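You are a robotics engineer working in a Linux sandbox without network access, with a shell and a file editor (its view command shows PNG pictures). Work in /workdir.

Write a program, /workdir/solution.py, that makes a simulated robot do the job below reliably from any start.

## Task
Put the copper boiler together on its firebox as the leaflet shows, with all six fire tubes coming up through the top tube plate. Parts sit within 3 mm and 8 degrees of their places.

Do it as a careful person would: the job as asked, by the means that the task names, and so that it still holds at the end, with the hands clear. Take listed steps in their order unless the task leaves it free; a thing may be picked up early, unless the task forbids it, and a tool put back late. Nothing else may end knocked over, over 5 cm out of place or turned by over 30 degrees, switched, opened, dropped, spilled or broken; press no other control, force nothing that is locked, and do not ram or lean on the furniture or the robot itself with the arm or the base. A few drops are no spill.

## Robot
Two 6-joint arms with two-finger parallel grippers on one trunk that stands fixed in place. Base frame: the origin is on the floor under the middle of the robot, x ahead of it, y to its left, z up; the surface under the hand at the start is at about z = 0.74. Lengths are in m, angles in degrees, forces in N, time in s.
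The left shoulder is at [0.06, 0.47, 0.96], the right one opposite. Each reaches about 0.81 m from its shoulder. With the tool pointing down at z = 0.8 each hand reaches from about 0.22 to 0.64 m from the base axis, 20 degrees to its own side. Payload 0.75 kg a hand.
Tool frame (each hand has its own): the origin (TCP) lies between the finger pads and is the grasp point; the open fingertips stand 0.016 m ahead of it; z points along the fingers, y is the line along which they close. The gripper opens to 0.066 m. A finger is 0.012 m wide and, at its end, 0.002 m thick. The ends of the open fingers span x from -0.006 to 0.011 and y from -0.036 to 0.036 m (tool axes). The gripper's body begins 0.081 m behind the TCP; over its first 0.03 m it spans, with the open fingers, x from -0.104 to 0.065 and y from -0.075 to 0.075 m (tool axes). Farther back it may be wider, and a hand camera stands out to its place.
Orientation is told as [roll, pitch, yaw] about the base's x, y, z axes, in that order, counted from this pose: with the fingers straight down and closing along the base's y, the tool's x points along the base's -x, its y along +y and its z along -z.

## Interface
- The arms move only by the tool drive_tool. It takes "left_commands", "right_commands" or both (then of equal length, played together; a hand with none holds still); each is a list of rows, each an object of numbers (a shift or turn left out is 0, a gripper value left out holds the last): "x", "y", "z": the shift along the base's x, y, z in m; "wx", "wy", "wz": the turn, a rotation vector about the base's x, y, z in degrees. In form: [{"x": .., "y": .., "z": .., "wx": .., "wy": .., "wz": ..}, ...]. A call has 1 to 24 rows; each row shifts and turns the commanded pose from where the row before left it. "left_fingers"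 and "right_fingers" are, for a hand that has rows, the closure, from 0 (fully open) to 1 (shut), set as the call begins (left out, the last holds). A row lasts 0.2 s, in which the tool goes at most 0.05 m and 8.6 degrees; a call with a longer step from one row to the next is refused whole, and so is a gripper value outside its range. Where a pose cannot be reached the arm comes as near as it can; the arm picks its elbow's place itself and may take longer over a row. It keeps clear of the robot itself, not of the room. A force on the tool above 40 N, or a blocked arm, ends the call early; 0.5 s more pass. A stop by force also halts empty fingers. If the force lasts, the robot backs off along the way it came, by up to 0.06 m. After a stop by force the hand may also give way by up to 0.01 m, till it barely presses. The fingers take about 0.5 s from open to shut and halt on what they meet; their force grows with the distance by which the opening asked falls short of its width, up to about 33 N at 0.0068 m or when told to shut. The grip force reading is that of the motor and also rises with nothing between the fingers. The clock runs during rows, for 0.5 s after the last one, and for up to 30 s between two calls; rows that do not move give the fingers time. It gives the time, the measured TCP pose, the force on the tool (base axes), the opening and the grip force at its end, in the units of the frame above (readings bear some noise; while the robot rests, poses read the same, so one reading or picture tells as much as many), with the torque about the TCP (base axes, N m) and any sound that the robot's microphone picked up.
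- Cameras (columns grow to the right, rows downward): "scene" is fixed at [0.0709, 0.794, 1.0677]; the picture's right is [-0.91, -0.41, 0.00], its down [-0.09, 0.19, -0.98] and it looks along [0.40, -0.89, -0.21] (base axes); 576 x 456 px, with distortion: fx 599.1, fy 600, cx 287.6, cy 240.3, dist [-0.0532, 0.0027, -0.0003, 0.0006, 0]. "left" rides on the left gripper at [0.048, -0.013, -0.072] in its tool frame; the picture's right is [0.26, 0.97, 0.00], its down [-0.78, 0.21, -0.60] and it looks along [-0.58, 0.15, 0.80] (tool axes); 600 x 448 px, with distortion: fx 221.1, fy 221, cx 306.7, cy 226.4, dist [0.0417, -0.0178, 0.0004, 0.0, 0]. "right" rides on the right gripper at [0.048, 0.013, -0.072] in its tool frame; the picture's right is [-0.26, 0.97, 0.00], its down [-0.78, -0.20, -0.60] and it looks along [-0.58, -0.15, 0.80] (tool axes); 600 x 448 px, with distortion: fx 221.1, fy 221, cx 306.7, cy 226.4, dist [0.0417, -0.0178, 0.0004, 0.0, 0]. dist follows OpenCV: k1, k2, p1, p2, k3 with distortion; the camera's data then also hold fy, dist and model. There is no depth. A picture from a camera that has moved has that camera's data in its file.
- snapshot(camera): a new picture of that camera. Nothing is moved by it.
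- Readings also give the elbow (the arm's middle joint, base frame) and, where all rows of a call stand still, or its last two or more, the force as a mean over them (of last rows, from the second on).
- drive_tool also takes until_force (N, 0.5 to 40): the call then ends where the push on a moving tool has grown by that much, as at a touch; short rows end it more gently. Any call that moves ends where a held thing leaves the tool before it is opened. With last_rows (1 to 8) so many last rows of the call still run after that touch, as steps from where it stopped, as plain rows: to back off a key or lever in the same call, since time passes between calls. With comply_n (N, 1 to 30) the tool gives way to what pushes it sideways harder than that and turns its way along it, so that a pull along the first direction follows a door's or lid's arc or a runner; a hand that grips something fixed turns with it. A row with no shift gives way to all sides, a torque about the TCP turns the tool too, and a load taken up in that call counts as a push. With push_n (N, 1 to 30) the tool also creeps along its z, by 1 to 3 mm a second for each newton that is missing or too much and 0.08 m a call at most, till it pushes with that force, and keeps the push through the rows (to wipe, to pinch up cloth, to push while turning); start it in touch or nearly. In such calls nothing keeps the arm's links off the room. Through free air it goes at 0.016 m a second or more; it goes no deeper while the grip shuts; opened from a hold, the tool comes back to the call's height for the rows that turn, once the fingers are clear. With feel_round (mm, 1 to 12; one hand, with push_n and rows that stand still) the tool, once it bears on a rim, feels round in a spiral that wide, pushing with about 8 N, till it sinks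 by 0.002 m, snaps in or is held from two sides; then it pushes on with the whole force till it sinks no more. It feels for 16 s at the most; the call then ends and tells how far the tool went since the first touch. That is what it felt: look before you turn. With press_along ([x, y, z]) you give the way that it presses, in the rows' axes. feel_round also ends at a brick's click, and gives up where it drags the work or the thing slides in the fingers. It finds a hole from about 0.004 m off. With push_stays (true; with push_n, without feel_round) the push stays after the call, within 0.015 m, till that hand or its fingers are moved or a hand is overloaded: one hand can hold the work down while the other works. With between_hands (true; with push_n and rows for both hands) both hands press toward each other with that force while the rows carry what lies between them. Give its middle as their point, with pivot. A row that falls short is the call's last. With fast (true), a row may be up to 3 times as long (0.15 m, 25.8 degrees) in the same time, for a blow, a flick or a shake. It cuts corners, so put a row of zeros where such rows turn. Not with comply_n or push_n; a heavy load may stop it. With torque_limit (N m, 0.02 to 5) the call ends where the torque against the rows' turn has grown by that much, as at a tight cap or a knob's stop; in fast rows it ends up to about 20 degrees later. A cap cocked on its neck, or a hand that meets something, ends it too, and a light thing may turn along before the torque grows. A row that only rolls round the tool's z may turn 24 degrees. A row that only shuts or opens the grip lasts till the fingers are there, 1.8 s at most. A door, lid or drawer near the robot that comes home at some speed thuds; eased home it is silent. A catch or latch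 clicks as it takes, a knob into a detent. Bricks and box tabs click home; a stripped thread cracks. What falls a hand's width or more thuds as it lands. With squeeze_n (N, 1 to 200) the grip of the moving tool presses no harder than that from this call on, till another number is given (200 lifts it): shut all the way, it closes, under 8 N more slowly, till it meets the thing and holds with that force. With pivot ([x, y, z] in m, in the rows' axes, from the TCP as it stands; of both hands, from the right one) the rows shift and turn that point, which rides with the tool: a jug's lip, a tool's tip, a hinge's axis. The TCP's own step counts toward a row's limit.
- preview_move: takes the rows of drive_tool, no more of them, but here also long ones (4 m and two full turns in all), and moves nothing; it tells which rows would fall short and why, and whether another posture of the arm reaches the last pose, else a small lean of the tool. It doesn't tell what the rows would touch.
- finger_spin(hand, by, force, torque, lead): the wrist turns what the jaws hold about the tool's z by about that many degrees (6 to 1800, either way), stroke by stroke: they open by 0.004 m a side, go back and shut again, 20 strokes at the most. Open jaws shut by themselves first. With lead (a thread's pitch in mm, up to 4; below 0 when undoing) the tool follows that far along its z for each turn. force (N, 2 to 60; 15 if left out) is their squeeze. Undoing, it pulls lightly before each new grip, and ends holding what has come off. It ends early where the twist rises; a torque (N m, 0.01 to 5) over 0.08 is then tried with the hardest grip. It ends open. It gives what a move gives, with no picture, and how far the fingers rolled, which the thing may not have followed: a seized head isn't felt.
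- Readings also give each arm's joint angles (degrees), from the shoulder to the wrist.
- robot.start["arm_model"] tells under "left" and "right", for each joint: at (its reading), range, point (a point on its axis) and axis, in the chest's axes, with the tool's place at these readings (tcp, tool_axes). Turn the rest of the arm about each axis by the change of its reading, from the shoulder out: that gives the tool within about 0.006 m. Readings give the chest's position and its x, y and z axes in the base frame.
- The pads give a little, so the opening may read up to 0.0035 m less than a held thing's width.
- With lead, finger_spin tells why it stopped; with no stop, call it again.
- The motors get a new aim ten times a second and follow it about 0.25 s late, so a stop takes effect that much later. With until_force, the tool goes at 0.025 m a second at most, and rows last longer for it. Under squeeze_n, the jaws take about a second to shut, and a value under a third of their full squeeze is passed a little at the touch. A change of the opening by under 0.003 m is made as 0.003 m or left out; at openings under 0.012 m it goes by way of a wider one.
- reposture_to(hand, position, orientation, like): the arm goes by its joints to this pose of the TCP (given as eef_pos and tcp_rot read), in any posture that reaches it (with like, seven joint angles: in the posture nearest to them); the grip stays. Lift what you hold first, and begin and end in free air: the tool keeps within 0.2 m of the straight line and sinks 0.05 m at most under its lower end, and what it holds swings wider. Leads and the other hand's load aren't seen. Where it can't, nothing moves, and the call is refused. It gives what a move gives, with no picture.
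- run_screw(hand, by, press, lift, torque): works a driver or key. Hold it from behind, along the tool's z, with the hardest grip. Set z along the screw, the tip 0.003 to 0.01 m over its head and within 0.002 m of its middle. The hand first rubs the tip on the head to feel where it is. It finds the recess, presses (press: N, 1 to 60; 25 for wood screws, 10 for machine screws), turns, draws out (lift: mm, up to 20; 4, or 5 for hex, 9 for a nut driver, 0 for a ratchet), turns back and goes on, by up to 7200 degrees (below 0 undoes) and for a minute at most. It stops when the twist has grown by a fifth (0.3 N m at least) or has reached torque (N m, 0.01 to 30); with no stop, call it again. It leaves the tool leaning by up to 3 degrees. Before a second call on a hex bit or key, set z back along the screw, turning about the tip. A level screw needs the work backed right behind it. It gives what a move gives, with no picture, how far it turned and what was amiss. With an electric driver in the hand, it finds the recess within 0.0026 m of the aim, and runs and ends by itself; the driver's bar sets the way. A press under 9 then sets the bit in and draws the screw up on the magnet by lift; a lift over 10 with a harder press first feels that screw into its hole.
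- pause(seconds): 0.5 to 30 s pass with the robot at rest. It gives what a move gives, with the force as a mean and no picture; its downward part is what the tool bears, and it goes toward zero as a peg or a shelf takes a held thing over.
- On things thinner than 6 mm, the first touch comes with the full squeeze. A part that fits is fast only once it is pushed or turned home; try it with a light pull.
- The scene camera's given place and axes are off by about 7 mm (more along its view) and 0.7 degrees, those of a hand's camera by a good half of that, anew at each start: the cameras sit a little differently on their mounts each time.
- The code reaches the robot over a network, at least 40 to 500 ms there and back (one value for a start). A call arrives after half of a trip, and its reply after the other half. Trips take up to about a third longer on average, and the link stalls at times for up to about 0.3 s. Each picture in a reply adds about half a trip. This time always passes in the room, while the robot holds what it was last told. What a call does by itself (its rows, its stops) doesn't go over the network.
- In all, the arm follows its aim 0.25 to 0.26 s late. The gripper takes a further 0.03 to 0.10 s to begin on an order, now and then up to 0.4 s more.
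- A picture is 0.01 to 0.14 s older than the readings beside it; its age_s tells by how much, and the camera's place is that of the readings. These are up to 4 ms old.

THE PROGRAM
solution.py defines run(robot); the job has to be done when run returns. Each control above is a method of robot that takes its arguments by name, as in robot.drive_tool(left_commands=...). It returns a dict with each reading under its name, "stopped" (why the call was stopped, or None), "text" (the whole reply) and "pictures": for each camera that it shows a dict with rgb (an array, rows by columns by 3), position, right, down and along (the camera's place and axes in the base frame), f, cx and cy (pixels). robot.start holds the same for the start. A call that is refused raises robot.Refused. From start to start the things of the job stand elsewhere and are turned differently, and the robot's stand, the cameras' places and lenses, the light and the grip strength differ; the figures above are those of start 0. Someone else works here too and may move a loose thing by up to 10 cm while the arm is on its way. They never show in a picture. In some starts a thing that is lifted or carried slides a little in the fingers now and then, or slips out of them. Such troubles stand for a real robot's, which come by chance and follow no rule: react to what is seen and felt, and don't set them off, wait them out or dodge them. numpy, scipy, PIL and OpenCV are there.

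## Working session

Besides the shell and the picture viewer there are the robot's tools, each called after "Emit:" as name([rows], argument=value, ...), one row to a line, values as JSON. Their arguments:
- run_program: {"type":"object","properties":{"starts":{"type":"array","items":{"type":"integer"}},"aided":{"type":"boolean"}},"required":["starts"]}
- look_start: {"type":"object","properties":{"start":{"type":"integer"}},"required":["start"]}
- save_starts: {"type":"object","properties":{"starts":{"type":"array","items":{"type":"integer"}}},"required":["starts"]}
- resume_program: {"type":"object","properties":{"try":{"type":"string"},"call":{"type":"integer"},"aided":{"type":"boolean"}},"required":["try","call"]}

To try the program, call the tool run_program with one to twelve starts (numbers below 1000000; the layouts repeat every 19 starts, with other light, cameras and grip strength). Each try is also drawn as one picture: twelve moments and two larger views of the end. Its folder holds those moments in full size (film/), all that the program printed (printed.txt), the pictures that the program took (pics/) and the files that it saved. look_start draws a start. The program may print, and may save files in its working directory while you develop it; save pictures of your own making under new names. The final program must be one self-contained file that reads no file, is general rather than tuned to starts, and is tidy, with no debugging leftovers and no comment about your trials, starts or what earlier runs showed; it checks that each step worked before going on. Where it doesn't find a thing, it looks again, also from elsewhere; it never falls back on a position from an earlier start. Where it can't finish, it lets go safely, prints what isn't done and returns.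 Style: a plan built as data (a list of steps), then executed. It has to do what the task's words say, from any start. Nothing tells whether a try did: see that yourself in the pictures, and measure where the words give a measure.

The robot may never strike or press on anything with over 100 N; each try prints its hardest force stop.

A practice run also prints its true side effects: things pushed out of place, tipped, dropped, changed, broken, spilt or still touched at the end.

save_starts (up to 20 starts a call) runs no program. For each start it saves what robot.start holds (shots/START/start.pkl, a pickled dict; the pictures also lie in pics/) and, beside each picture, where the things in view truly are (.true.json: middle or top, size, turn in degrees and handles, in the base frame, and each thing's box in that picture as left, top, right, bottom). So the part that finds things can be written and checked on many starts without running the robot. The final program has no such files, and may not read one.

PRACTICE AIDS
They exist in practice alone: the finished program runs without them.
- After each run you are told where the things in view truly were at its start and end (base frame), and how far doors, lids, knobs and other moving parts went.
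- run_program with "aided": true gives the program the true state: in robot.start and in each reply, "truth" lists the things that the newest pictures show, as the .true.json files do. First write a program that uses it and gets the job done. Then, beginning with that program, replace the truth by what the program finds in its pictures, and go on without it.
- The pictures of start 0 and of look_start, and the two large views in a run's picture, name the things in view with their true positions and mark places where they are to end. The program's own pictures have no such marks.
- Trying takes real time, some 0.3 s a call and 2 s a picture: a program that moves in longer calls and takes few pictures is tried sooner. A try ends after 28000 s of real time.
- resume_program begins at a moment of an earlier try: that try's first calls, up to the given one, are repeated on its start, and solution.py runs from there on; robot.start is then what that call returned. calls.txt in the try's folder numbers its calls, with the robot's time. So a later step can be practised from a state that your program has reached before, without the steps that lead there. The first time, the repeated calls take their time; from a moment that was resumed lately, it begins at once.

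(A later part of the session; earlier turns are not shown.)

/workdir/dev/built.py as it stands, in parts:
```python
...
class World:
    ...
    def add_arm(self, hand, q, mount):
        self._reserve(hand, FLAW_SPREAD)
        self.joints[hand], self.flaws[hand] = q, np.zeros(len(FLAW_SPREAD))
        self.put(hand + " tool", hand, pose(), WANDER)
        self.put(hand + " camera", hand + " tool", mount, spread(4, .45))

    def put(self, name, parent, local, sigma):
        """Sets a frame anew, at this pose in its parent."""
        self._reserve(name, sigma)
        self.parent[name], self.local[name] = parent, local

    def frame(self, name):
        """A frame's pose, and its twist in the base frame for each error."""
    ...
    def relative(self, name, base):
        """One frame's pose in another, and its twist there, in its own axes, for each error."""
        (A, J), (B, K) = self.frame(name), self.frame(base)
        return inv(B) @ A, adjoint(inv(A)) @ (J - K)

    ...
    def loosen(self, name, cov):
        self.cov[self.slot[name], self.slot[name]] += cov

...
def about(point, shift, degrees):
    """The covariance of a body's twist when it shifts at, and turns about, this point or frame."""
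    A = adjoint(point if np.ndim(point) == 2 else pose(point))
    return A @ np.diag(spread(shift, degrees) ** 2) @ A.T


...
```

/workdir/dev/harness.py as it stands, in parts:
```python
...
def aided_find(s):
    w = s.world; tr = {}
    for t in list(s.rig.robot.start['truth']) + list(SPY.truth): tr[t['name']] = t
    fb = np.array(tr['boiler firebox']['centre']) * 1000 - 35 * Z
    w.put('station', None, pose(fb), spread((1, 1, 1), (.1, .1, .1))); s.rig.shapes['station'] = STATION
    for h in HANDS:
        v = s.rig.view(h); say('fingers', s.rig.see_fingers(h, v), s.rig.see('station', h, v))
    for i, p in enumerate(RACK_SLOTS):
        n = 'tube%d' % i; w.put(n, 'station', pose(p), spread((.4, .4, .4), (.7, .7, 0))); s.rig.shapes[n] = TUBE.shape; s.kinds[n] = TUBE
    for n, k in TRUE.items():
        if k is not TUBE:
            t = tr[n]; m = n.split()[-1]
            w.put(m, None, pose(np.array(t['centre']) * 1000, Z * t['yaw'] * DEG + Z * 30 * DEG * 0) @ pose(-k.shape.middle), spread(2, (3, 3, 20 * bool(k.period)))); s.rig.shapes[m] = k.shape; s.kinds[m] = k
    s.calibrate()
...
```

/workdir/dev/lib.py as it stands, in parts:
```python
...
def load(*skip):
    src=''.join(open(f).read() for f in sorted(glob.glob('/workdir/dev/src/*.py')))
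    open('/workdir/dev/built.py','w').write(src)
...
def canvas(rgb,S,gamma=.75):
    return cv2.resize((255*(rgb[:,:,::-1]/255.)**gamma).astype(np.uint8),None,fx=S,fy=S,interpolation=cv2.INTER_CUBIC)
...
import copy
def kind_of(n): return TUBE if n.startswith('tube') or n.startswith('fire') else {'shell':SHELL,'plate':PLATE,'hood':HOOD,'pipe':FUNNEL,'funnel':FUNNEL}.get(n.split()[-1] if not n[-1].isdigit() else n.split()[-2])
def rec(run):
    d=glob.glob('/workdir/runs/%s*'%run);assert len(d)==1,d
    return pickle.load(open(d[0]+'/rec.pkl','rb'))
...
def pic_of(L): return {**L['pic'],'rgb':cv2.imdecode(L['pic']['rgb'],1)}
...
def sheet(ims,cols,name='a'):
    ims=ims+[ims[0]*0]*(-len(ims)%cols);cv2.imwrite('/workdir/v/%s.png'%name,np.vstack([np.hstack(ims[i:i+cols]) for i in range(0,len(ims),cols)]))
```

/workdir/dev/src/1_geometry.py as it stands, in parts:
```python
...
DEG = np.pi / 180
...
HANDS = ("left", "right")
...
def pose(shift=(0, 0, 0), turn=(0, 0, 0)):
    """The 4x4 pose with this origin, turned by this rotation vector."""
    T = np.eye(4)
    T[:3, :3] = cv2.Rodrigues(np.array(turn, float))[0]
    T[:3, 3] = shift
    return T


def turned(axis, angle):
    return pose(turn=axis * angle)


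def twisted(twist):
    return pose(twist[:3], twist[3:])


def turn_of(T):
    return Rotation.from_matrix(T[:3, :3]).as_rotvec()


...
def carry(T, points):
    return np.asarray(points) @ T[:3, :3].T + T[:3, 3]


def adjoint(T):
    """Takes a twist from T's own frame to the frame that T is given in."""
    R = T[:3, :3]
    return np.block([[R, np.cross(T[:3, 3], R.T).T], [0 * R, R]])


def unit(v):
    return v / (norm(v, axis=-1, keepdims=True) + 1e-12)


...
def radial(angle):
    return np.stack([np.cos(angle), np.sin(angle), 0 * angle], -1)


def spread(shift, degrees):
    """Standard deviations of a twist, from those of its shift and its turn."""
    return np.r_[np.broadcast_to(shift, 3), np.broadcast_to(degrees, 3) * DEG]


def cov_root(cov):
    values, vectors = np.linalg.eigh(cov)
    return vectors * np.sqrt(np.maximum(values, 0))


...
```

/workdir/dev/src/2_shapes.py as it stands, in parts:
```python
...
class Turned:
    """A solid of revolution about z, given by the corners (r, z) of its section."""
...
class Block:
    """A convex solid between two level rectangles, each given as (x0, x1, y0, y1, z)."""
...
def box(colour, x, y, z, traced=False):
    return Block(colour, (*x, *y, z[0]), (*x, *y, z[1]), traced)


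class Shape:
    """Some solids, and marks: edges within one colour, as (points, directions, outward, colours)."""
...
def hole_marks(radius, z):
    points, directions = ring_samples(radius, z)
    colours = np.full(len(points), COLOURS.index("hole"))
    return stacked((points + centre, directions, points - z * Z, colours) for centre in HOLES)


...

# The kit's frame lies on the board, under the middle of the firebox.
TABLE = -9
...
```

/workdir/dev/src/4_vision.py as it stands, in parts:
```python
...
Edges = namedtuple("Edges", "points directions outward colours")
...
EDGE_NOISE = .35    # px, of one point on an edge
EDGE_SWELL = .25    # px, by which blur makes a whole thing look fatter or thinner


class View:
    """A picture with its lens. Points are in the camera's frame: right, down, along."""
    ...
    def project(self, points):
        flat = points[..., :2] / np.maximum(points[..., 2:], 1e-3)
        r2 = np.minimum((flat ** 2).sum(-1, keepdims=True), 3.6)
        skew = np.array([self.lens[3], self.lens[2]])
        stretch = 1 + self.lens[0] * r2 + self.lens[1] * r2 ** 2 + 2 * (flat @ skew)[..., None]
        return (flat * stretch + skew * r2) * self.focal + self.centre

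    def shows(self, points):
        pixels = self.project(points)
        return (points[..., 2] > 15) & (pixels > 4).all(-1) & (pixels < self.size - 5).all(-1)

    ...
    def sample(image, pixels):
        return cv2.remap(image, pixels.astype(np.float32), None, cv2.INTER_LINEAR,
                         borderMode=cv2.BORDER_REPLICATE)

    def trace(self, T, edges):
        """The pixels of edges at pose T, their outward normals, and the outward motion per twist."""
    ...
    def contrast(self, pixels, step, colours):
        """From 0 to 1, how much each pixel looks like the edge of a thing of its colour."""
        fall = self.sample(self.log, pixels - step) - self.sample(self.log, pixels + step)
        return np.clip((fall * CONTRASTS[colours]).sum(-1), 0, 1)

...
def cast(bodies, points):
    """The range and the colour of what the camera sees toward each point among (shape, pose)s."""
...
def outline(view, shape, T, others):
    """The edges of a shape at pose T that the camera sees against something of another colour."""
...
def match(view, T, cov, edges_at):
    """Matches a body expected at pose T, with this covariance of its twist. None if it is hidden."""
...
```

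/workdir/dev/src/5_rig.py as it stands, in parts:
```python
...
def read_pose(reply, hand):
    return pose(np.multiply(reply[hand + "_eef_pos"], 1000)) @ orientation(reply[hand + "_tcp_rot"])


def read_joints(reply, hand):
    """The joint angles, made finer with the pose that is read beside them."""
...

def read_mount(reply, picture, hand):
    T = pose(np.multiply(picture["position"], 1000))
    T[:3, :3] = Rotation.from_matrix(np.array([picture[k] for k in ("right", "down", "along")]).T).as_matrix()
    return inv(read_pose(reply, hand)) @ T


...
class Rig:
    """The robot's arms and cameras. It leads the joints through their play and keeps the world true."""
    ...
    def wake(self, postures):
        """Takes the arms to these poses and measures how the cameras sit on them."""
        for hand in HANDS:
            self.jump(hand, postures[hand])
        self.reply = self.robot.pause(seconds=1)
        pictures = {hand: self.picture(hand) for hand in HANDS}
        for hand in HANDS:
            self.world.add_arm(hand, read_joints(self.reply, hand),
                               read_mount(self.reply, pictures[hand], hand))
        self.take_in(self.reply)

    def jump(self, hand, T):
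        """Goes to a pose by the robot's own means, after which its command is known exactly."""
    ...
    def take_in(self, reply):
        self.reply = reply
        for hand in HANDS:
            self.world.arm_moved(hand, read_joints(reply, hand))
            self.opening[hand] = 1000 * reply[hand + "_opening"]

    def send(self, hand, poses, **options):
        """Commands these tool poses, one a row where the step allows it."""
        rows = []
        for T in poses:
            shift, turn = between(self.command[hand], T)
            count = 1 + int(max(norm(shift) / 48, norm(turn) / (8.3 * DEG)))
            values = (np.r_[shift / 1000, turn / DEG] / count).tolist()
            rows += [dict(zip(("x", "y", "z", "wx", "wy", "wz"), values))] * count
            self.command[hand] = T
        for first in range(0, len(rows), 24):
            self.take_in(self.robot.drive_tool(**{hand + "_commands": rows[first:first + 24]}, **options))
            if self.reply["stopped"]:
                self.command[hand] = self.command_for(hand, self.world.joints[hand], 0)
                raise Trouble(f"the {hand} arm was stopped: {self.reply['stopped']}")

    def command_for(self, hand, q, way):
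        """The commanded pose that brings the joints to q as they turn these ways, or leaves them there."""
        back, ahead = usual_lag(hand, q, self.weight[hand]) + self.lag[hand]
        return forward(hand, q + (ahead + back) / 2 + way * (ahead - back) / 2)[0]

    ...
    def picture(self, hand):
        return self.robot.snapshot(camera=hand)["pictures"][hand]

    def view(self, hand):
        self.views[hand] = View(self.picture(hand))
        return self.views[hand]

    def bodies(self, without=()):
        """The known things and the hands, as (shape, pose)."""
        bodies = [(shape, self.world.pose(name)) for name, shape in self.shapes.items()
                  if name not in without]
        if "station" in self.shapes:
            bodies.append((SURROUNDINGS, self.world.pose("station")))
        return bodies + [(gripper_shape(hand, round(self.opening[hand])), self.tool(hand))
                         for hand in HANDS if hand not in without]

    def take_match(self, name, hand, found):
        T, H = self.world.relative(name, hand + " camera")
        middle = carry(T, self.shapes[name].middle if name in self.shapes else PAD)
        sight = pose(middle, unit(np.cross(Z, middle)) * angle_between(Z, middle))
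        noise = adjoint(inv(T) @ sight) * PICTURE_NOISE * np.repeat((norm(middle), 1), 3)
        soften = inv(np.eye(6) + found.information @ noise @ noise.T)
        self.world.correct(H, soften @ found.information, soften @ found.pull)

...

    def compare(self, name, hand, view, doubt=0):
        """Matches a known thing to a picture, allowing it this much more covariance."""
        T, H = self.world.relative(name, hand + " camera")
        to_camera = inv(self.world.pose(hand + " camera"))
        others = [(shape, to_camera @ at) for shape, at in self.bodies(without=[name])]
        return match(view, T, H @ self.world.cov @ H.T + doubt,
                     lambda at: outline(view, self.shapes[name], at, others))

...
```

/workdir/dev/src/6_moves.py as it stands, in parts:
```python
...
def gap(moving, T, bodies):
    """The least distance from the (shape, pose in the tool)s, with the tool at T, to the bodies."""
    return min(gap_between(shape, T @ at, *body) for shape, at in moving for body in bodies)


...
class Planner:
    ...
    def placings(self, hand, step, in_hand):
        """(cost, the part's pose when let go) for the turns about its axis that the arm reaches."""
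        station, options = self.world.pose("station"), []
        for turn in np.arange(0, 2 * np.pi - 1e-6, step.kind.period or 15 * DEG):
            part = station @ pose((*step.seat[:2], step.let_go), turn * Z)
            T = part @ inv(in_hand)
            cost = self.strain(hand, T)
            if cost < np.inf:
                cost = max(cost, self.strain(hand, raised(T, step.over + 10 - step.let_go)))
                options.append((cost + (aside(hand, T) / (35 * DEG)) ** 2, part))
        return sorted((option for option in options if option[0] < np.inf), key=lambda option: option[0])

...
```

View /workdir/v/a.png

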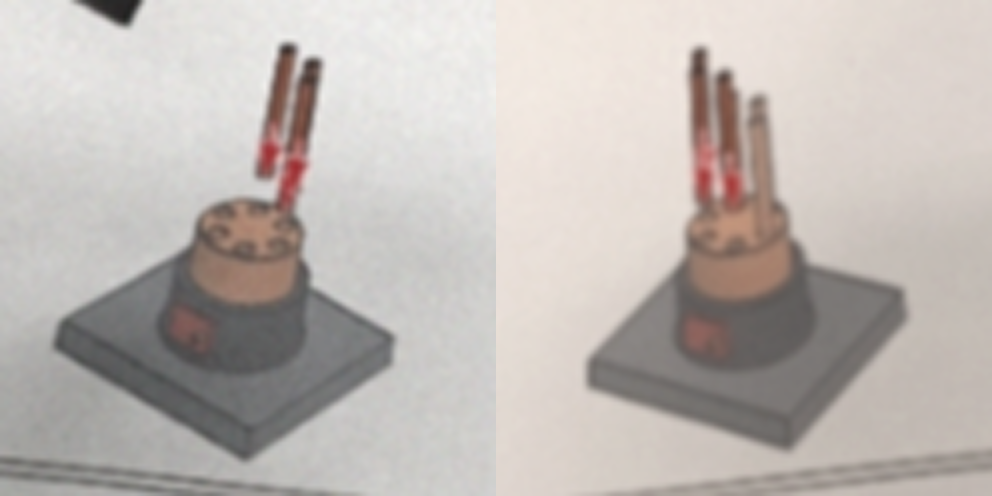

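```bash
cd /workdir/dev; cp -r src src_old; python3 - <<'EOF'
import re
p='src/2_shapes.py';s=open(p).read()
i=s.index("# The kit's frame lies on the board")
s=s[:i]+'''# The racks' frame and the firebox's lie on the board, with x pointing away from the robot.
BOARD_HEIGHT = 749
TABLE = -9
HOLES = 18.5 * radial(np.arange(30, 360, 60) * DEG)
RACK_SLOTS = [(x, y, 4) for y in (-135, 135) for x in (-64, -30, 4)]
SURROUNDINGS = Shape(box("wood", (-400, 600), (-900, 900), (-60, TABLE)),
                     box("plain", (-195, 95), (-320, 320), (TABLE, 0)),
                     Block("plain", (113, 310, -300, 300, TABLE), (238, 310, -300, 300, 258)))

# period: the turn about its axis that maps a thing onto itself, 0 if any does;
# grip: the height on it where the pads take it; width: how thick it is there;
# reversible: either end may be down; rolls: it can lie on its side.
Kind = namedtuple("Kind", "label shape period grip width weight reversible rolls",
                  defaults=(0, 0, 0, False, False))
RACKS = Kind("tube racks", Shape(box("wood", (-80, 20), (-148, -122), (0, 20), True),
                                 box("wood", (-80, 20), (122, 148), (0, 20), True)), 2 * np.pi)
FIREBOX = Kind("firebox", Shape(box("blue", (-54.8, 54.8), (-59.6, 59.6), (0, 13.8), True),
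                                Turned("black", (0, 13.8), (35.6, 13.8), (33.8, 44), (0, 44)),
                                Turned("copper", (0, 44), (27, 44), (27, 69.5), (0, 69.5)),
                                box("robot", (-43, -28), (-16, 16), (12, 40)),
                                marks=hole_marks(4.72, 69.5)), 2 * np.pi)
TUBE = Kind("fire tube", Shape(Turned("copper", (0, .3), (4.35, .3), (4.35, 84.5), (0, 84.5))),
            0, grip=79, width=9, weight=.15, reversible=True, rolls=True)
SHELL = Kind("shell", Shape(Turned("copper", (27.6, .3), (29.8, .3), (29.8, 89.7), (27.6, 89.7))),
             0, grip=70, width=60, weight=2, reversible=True, rolls=True)
PLATE = Kind("top tube plate",
             Shape(Turned("copper", (0, 0), (26.8, 0), (26.8, 6), (29.8, 6), (29.8, 9.8), (7.8, 9.8),
                          (7.8, 25.5), (0, 25.5)), marks=hole_marks(6, 9.8)),
             60 * DEG, grip=22.5, width=16, weight=.7)
HOOD = Kind("smoke hood",
            Shape(Turned("black", (0, 0), (30, 0), (30, 12.1), (14.5, 25.3), (7.8, 28), (7.8, 39.3),
                         (0, 39.3))),
            0, grip=37, width=16, weight=.5)
FUNNEL = Kind("funnel", Shape(Turned("black", (0, 0), (10, 0), (10, 55.6), (0, 55.6)),
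                              Turned("brass", (0, 55.6), (10, 55.6), (12.7, 60.3), (9.8, 65), (0, 65))),
              0, grip=42, width=20, weight=.3, rolls=True)

# Places and heights of a part's foot in the firebox's frame. seat: where it ends; over: from where
# it comes straight down; rims: where it starts to go into or over something; let_go: where it is freed.
Step = namedtuple("Step", "label kind seat over rims let_go")
PLAN = [*(Step(f"fire tube {number}", TUBE, HOLES[hole] + 54 * Z, 100, (70,), 62)
          for number, hole in enumerate((0, 5, 4, 1, 2, 3), 1)),
        Step("shell", SHELL, 44 * Z, 160, (139, 70), 45),
        Step("top tube plate", PLATE, 128 * Z, 165, (139,), 128),
        Step("smoke hood", HOOD, 138 * Z, 178, (150,), 138),
        Step("funnel", FUNNEL, 164.5 * Z, 200, (177,), 165)]
'''
open(p,'w').write(s)

p='src/4_vision.py';s=open(p).read()
s=s.replace('''    def shows(self, points):''','''    def rays(self, pixels):
        points = np.c_[(pixels - self.centre) / self.focal, np.ones(len(pixels))]
        for _ in range(6):
            points[:, :2] += (pixels - self.project(points)) / self.focal
        return points

    def shows(self, points):''')
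s+='''

def resting_poses(kind):
    """The ways that a thing can rest on a level surface: first standing, then on its side."""
    half = min(kind.period / 2, 45 * DEG)
    yield [turned(Z, turn) for turn in np.arange(-half, half + .01, 15 * DEG)]
    if kind.rolls:
        lying = pose(Z * kind.shape.cloud[:, 0].max(), Y * np.pi / 2)
        yield [turned(Z, turn * DEG) @ lying for turn in range(0, 180 if kind.reversible else 360, 12)]


def sweep(view, surface, shape, rests, known):
    """Slides a shape over a level surface in the picture. Gives its likeliest poses there.

    The known things hide what lies behind them, and their own edges don't count.
    """
    pixels = np.mgrid[0:view.size[1]:3, 0:view.size[0]:3][::-1].transpose(1, 2, 0)
    rays = unit(view.rays(pixels.reshape(-1, 2)))
    eye, level = inv(surface)[:3, 3], rays @ surface[:3, :3]
    free = (level[:, 2] < -.1) & (cast(known, rays)[0] * -level[:, 2] > eye[2] - 8)
    mask = cv2.resize(free.reshape(pixels.shape[:2]).astype(np.float32), None, fx=3, fy=3)
    options = []
    for rest in rests:
        middle = carry(rest, shape.middle)
        spots = eye - middle + level[free] * (middle[2] - eye[2]) / level[free, 2:]
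        spots = spots[(abs(spots[:, :2]) < SEARCH_RANGE).all(1)]
        cells, members = np.unique(np.round(spots / 90), axis=0, return_inverse=True)
        for group in (spots[members.ravel() == cell] for cell in range(len(cells))):
            T = surface @ pose(group.mean(0)) @ rest
            edges = outline(view, shape, T, [])
            if len(edges.points) >= 12:
                edges = Edges(*(column[::1 + len(column) // 60] for column in edges))
                step = 3 * view.trace(T, edges)[1]
                at = view.project(carry(T, edges.points) + ((group - group.mean(0)) @ surface[:3, :3].T)[:, None])
                score = (view.contrast(at, step, edges.colours) * view.sample(mask, at - step)).mean(1)
                options.append((score.max(), pose(group[score.argmax()]) @ rest))
    options.sort(key=lambda option: -option[0])
    return [T for score, T in options[:6] if score > max(.15, .6 * options[0][0])]
'''
s=s.replace('''fatter or thinner
''','''fatter or thinner
SEARCH_RANGE = (330, 620)
''')
open(p,'w').write(s)

p='src/5_rig.py';s=open(p).read()
s=s.replace('''        if "station" in self.shapes:
            bodies.append((SURROUNDINGS, self.world.pose("station")))''','''        if "racks" in self.shapes:
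            bodies.append((SURROUNDINGS, self.world.pose("racks")))''')
s=s.replace('''        self.take_in(self.reply)

    def jump''','''        self.world.put("scene camera", None, camera_pose(self.robot.start["pictures"]["scene"]),
                       spread((6, 6, 10), .7))
        self.take_in(self.reply)

    def jump''')
s=s.replace('''def read_mount(reply, picture, hand):
    T = pose(np.multiply(picture["position"], 1000))
    T[:3, :3] = Rotation.from_matrix(np.array([picture[k] for k in ("right", "down", "along")]).T).as_matrix()
    return inv(read_pose(reply, hand)) @ T
''','''def camera_pose(picture):
    axes = np.array([picture[axis] for axis in ("right", "down", "along")]).T
    return pose(np.multiply(picture["position"], 1000), Rotation.from_matrix(axes).as_rotvec())
''')
s=s.replace('''        pictures = {hand: self.picture(hand) for hand in HANDS}
        for hand in HANDS:
            self.world.add_arm(hand, read_joints(self.reply, hand),
                               read_mount(self.reply, pictures[hand], hand))''','''        for hand in HANDS:
            mount = inv(read_pose(self.reply, hand)) @ camera_pose(self.picture(hand))
            self.world.add_arm(hand, read_joints(self.reply, hand), mount)''')
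s=s.replace('''self.command[hand] = self.command_for(hand, self.world.joints[hand], 0)
                raise''','''self.command[hand] = read_pose(self.reply, hand)
                raise''')
s=s.replace('''    def compare(self, name, hand, view, doubt=0):
        """Matches a known thing to a picture, allowing it this much more covariance."""
        T, H = self.world.relative(name, hand + " camera")
        to_camera = inv(self.world.pose(hand + " camera"))
        others = [(shape, to_camera @ at) for shape, at in self.bodies(without=[name])]
''','''    def seen_from(self, camera, without=()):
        to_camera = inv(self.world.pose(camera + " camera"))
        return [(shape, to_camera @ at) for shape, at in self.bodies(without)]

    def compare(self, name, hand, view, doubt=0):
        """Matches a known thing to a picture, allowing it this much more covariance."""
        T, H = self.world.relative(name, hand + " camera")
        others = self.seen_from(hand, without=[name])
''')
s+='''
    def find(self, name, kind, camera, view):
        """Searches a picture for a thing whose place is unknown, and enters it if it is there."""
        parent = "racks" if "racks" in self.shapes else None
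        start = pose() if parent else pose((400, 0, BOARD_HEIGHT))
        part = kind not in (FIREBOX, RACKS)
        surface = self.world.relative(parent, camera + " camera")[0] @ start @ pose(part * TABLE / 2 * Z)
        known, bodies = self.seen_from(camera), self.seen_from(camera, without=HANDS)
        for rests in resting_poses(kind):
            options = []
            for at in sweep(view, surface, kind.shape, rests, known):
                T, level = surface @ at, inv(at) @ pose(carry(at, kind.shape.middle))
                cov = about(level, (4, 4, 6), (7, 7, 8)) if part else about(level, (8, 8, 12), (3, 3, 7))
                found = match(view, T, cov, lambda here: outline(view, kind.shape, here, known))
                if found and found.count > .6 * len(outline(view, kind.shape, T, []).points):
                    if not part or gap([(kind.shape, twisted(found.twist))], T, bodies) > -10:
                        options.append((found.quality, found, at, level))
            quality, found, at, level = max(options, key=lambda option: option[0], default=[0] * 4)
            if quality > .66:
                self.world.put(name, parent, start @ pose(part * TABLE / 2 * Z) @ at, spread(0, 0))
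                self.world.loosen(name, about(level, (30, 30, 6), (9, 9, 15)) if part else
                                  about(level, (50, 50, .2 if parent else 3), (.05, .05, 15)))
                self.shapes[name] = kind.shape
                self.take_match(name, camera, found)
                return True
        return False
'''
open(p,'w').write(s)

p='src/1_geometry.py';s=open(p).read()
s=s.replace('''def cov_root''','''def about(place, shift, degrees):
    """The covariance of a body's twist when it shifts at, and turns about, this point or frame."""
    A = adjoint(place if np.ndim(place) == 2 else pose(place))
    return A @ np.diag(spread(shift, degrees) ** 2) @ A.T


def cov_root''')
open(p,'w').write(s)
p='src/6_moves.py';s=open(p).read()
s=s.replace('station, options = self.world.pose("station")','firebox, options = self.world.pose("firebox")').replace('part = station @','part = firebox @').replace('self.world.pose("station")','self.world.pose("firebox")')
open(p,'w').write(s)
EOF
sed -i 's/^def kind_of(n): return /def kind_of(n): return RACKS if n=="racks" else FIREBOX if n=="firebox" else /; s/{n:STATION if n==.station. else kind_of(n).shape for n in L\[.names.\]}/{n:kind_of(n).shape for n in L["names"]}/; s/'"'station'"'/'"'firebox'"'/g' lib.py
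cat > d1.py <<'EOF'
from lib import *
import json
for k in map(int,sys.argv[1:]):
    st=pickle.load(open('/workdir/shots/%d/start.pkl'%k,'rb'));tr={t['name']:t for t in json.load(open('/workdir/shots/%d/pics/000_scene.true.json'%k))['things']}
    class R: start=st
    out=[]
    for cam in ('scene','left','right'):
        rig=Rig(R)
        for h in HANDS: rig.world.add_arm(h,read_joints(st,h),inv(read_pose(st,h))@camera_pose(st['pictures'][h]))
        rig.world.put('scene camera',None,camera_pose(st['pictures']['scene']),spread((6,6,10),.7));rig.take_in(st)
        v=View(st['pictures'][cam]);t=time.time()
        for n,kind in (('firebox',FIREBOX),('racks',RACKS)):
            ok=rig.find(n,kind,cam,v)
            if ok:
                T=rig.world.pose(n);out.append('%s %s %s %.0f'%(cam[0],n[0],(T[:3,3]-np.array(tr['boiler firebox']['centre'])*1000+35*Z).round().astype(int),turn_of(T)[2]/DEG))
            else: out.append('%s %s --'%(cam[0],n[0]))
    print(k,' | '.join(out),'%.1fs'%(time.time()-t))
EOF
(python3 d1.py 0 1 2 3 4 5 6 7 8 9 > /tmp/a.txt & python3 d1.py 10 11 12 13 14 15 16 17 18 > /tmp/b.txt; wait; cat /tmp/a.txt /tmp/b.txt)
```

```text
0 s f -- | s r [-12   0   0] -0 | l f -- | l r [   3 -254    0] -1 | r f [-8 11  0] 1 | r r [-15 283   1] 2 3.7s
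1 s f [  3 -30   0] -1 | s r [ -5 -13   3] -1 | l f -- | l r [  23 -260    0] 4 | r f [-1  3  0] -1 | r r [-4  6  0] -0 3.8s
2 s f [13 -1  0] 0 | s r [ 7  2  1] 0 | l f [ 3  3 -1] 3 | l r [-6 -1 -1] 1 | r f [-5  6  0] -2 | r r [-9  9  2] -1 4.2s
3 s f -- | s r [ 3 12 -1] 0 | l f -- | l r [ 2 -3  0] 2 | r f [-6 -1  0] -1 | r r [-8  1 -1] -1 4.7s
4 s f [-21   7   1] 1 | s r [-29   3   0] -0 | l f -- | l r [ 2  4  0] 1 | r f [ 5 -7  0] 1 | r r [12 -2  3] -4 3.7s
5 s f [ 6 -9  1] -0 | s r [  2 -11   2] 2 | l f [ 14   2   0] 5 | l r [  51 -262    0] 6 | r f [ 4 -7 -1] -1 | r r [ -4 -10   1] 1 4.2s
6 s f [ 12  17   0] 0 | s r [ 4  9  2] 2 | l f [ 3  7  1] 1 | l r [ 1  4 -1] 0 | r f -- | r r [-8  5  0] -1 4.3s
7 s f [ 8  4 -1] -0 | s r [-116 -617    5] 42 | l f -- | l r [ 2  5  0] -1 | r f [ 4  4  0] -2 | r r -- 4.8s
8 s f [ 26   1   1] -1 | s r [21 -4  1] -1 | l f -- | l r [   1 -268    0] -2 | r f [-5  6  0] -0 | r r -- 5.0s
9 s f [-19   1   1] -0 | s r [-17   5  -1] -0 | l f [-10   6  -1] -2 | l r -- | r f [-5 -5  0] 1 | r r [-11 264   1] 1 3.8s
10 s f [-5 -5  0] -1 | s r [ -3 269   1] -1 | l f [-15  -1   0] -2 | l r -- | r f [18 -4  0] -1 | r r [13 -3  2] -0 3.4s
11 s f -- | s r [  -3 -282   -1] 2 | l f [-13   2  -1] -2 | l r [-14  -1  -1] -2 | r f [-10   1   0] 1 | r r [-14   4   0] 2 3.2s
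12 s f [10 -5  0] 0 | s r -- | l f [ 5  8  0] 2 | l r [ 2  5  0] 2 | r f [-14   2  -1] 0 | r r [-23   5   1] 4 3.5s
13 s f [  9  11   0] 0 | s r [ 6  7  1] 0 | l f -- | l r [   8 -253    0] -0 | r f [-5  3  0] 1 | r r [-12 274   0] 2 5.0s
14 s f [ 11   0   1] 0 | s r [ 5  4  1] 0 | l f [-29  -5  -1] -3 | l r [-43  -6  -1] -4 | r f [-10   4  -1] 1 | r r [-16 272   0] 1 4.1s
15 s f [  6  13   0] 0 | s r [ 0  8  2] 2 | l f -- | l r [ 3  3  0] 2 | r f -- | r r [-22 283   0] 1 4.3s
16 s f [ 3  5  0] 0 | s r [   3 -268    1] 1 | l f [ 0  1  1] -1 | l r [-2  0  0] -1 | r f [ 7 -9  0] -1 | r r [ 0 -9  0] 2 3.9s
17 s f [ 0  9  0] 1 | s r [-6  3  2] 1 | l f -- | l r [-11   1   0] -2 | r f [ 1  4  0] 0 | r r -- 5.0s
18 s f [  0 -13   1] -1 | s r -- | l f [ 14   3   0] 1 | l r [ 9  2  0] 0 | r f [ 4  1  0] -4 | r r [  18  273    1] -3 4.9s
```

```bash
cd /workdir; ls runs/010_start9/film; python3 -c "
import cv2
im=cv2.imread('runs/010_start9/film.png');print(im.shape)"
```

```text
00_0s.png
01_29s.png
02_72s.png
03_98s.png
04_124s.png
05_162s.png
06_236s.png
07_292s.png
08_363s.png
09_451s.png
10_629s.png
11_704s.png
(1000, 1280, 3)
```

View /workdir/runs/010_start9/film.png

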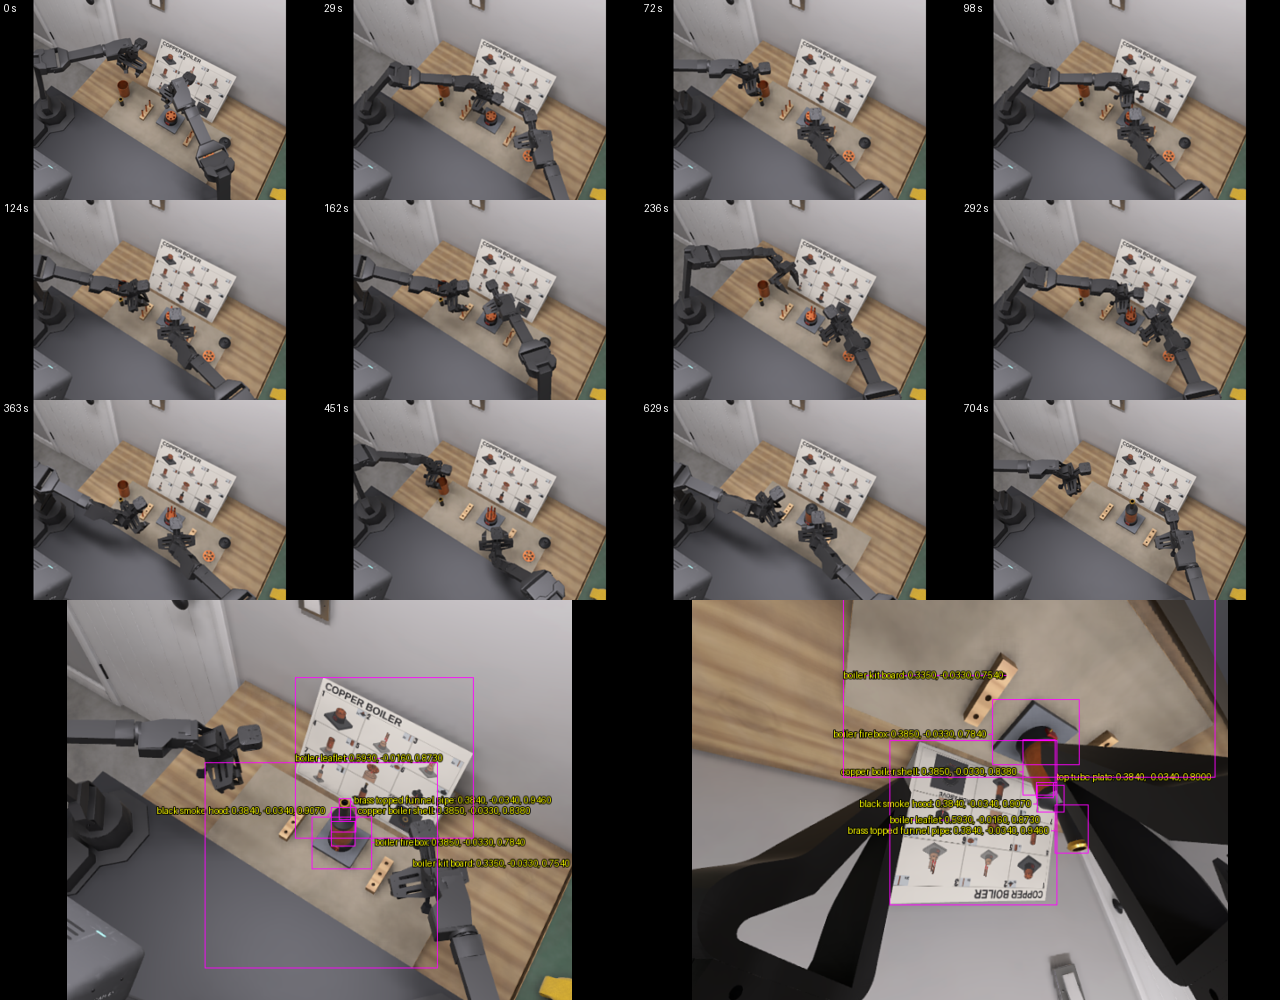

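```bash
cd /workdir/dev; cat > q.py <<'EOF'
from lib import *
R=rec('011_start9')
L={L['n']:L for L in R['looks']}
def crop(n): 
    im=pic_of(L[n])['rgb'];im=(im.astype(float)*230/np.percentile(im,95)).clip(0,255).astype(np.uint8)[:260]
    return canvas(im,2,1)[::-1,::-1].copy()
sheet([crop(28),crop(35)],1)
EOF
python3 q.py
```

```text
(no output)
```

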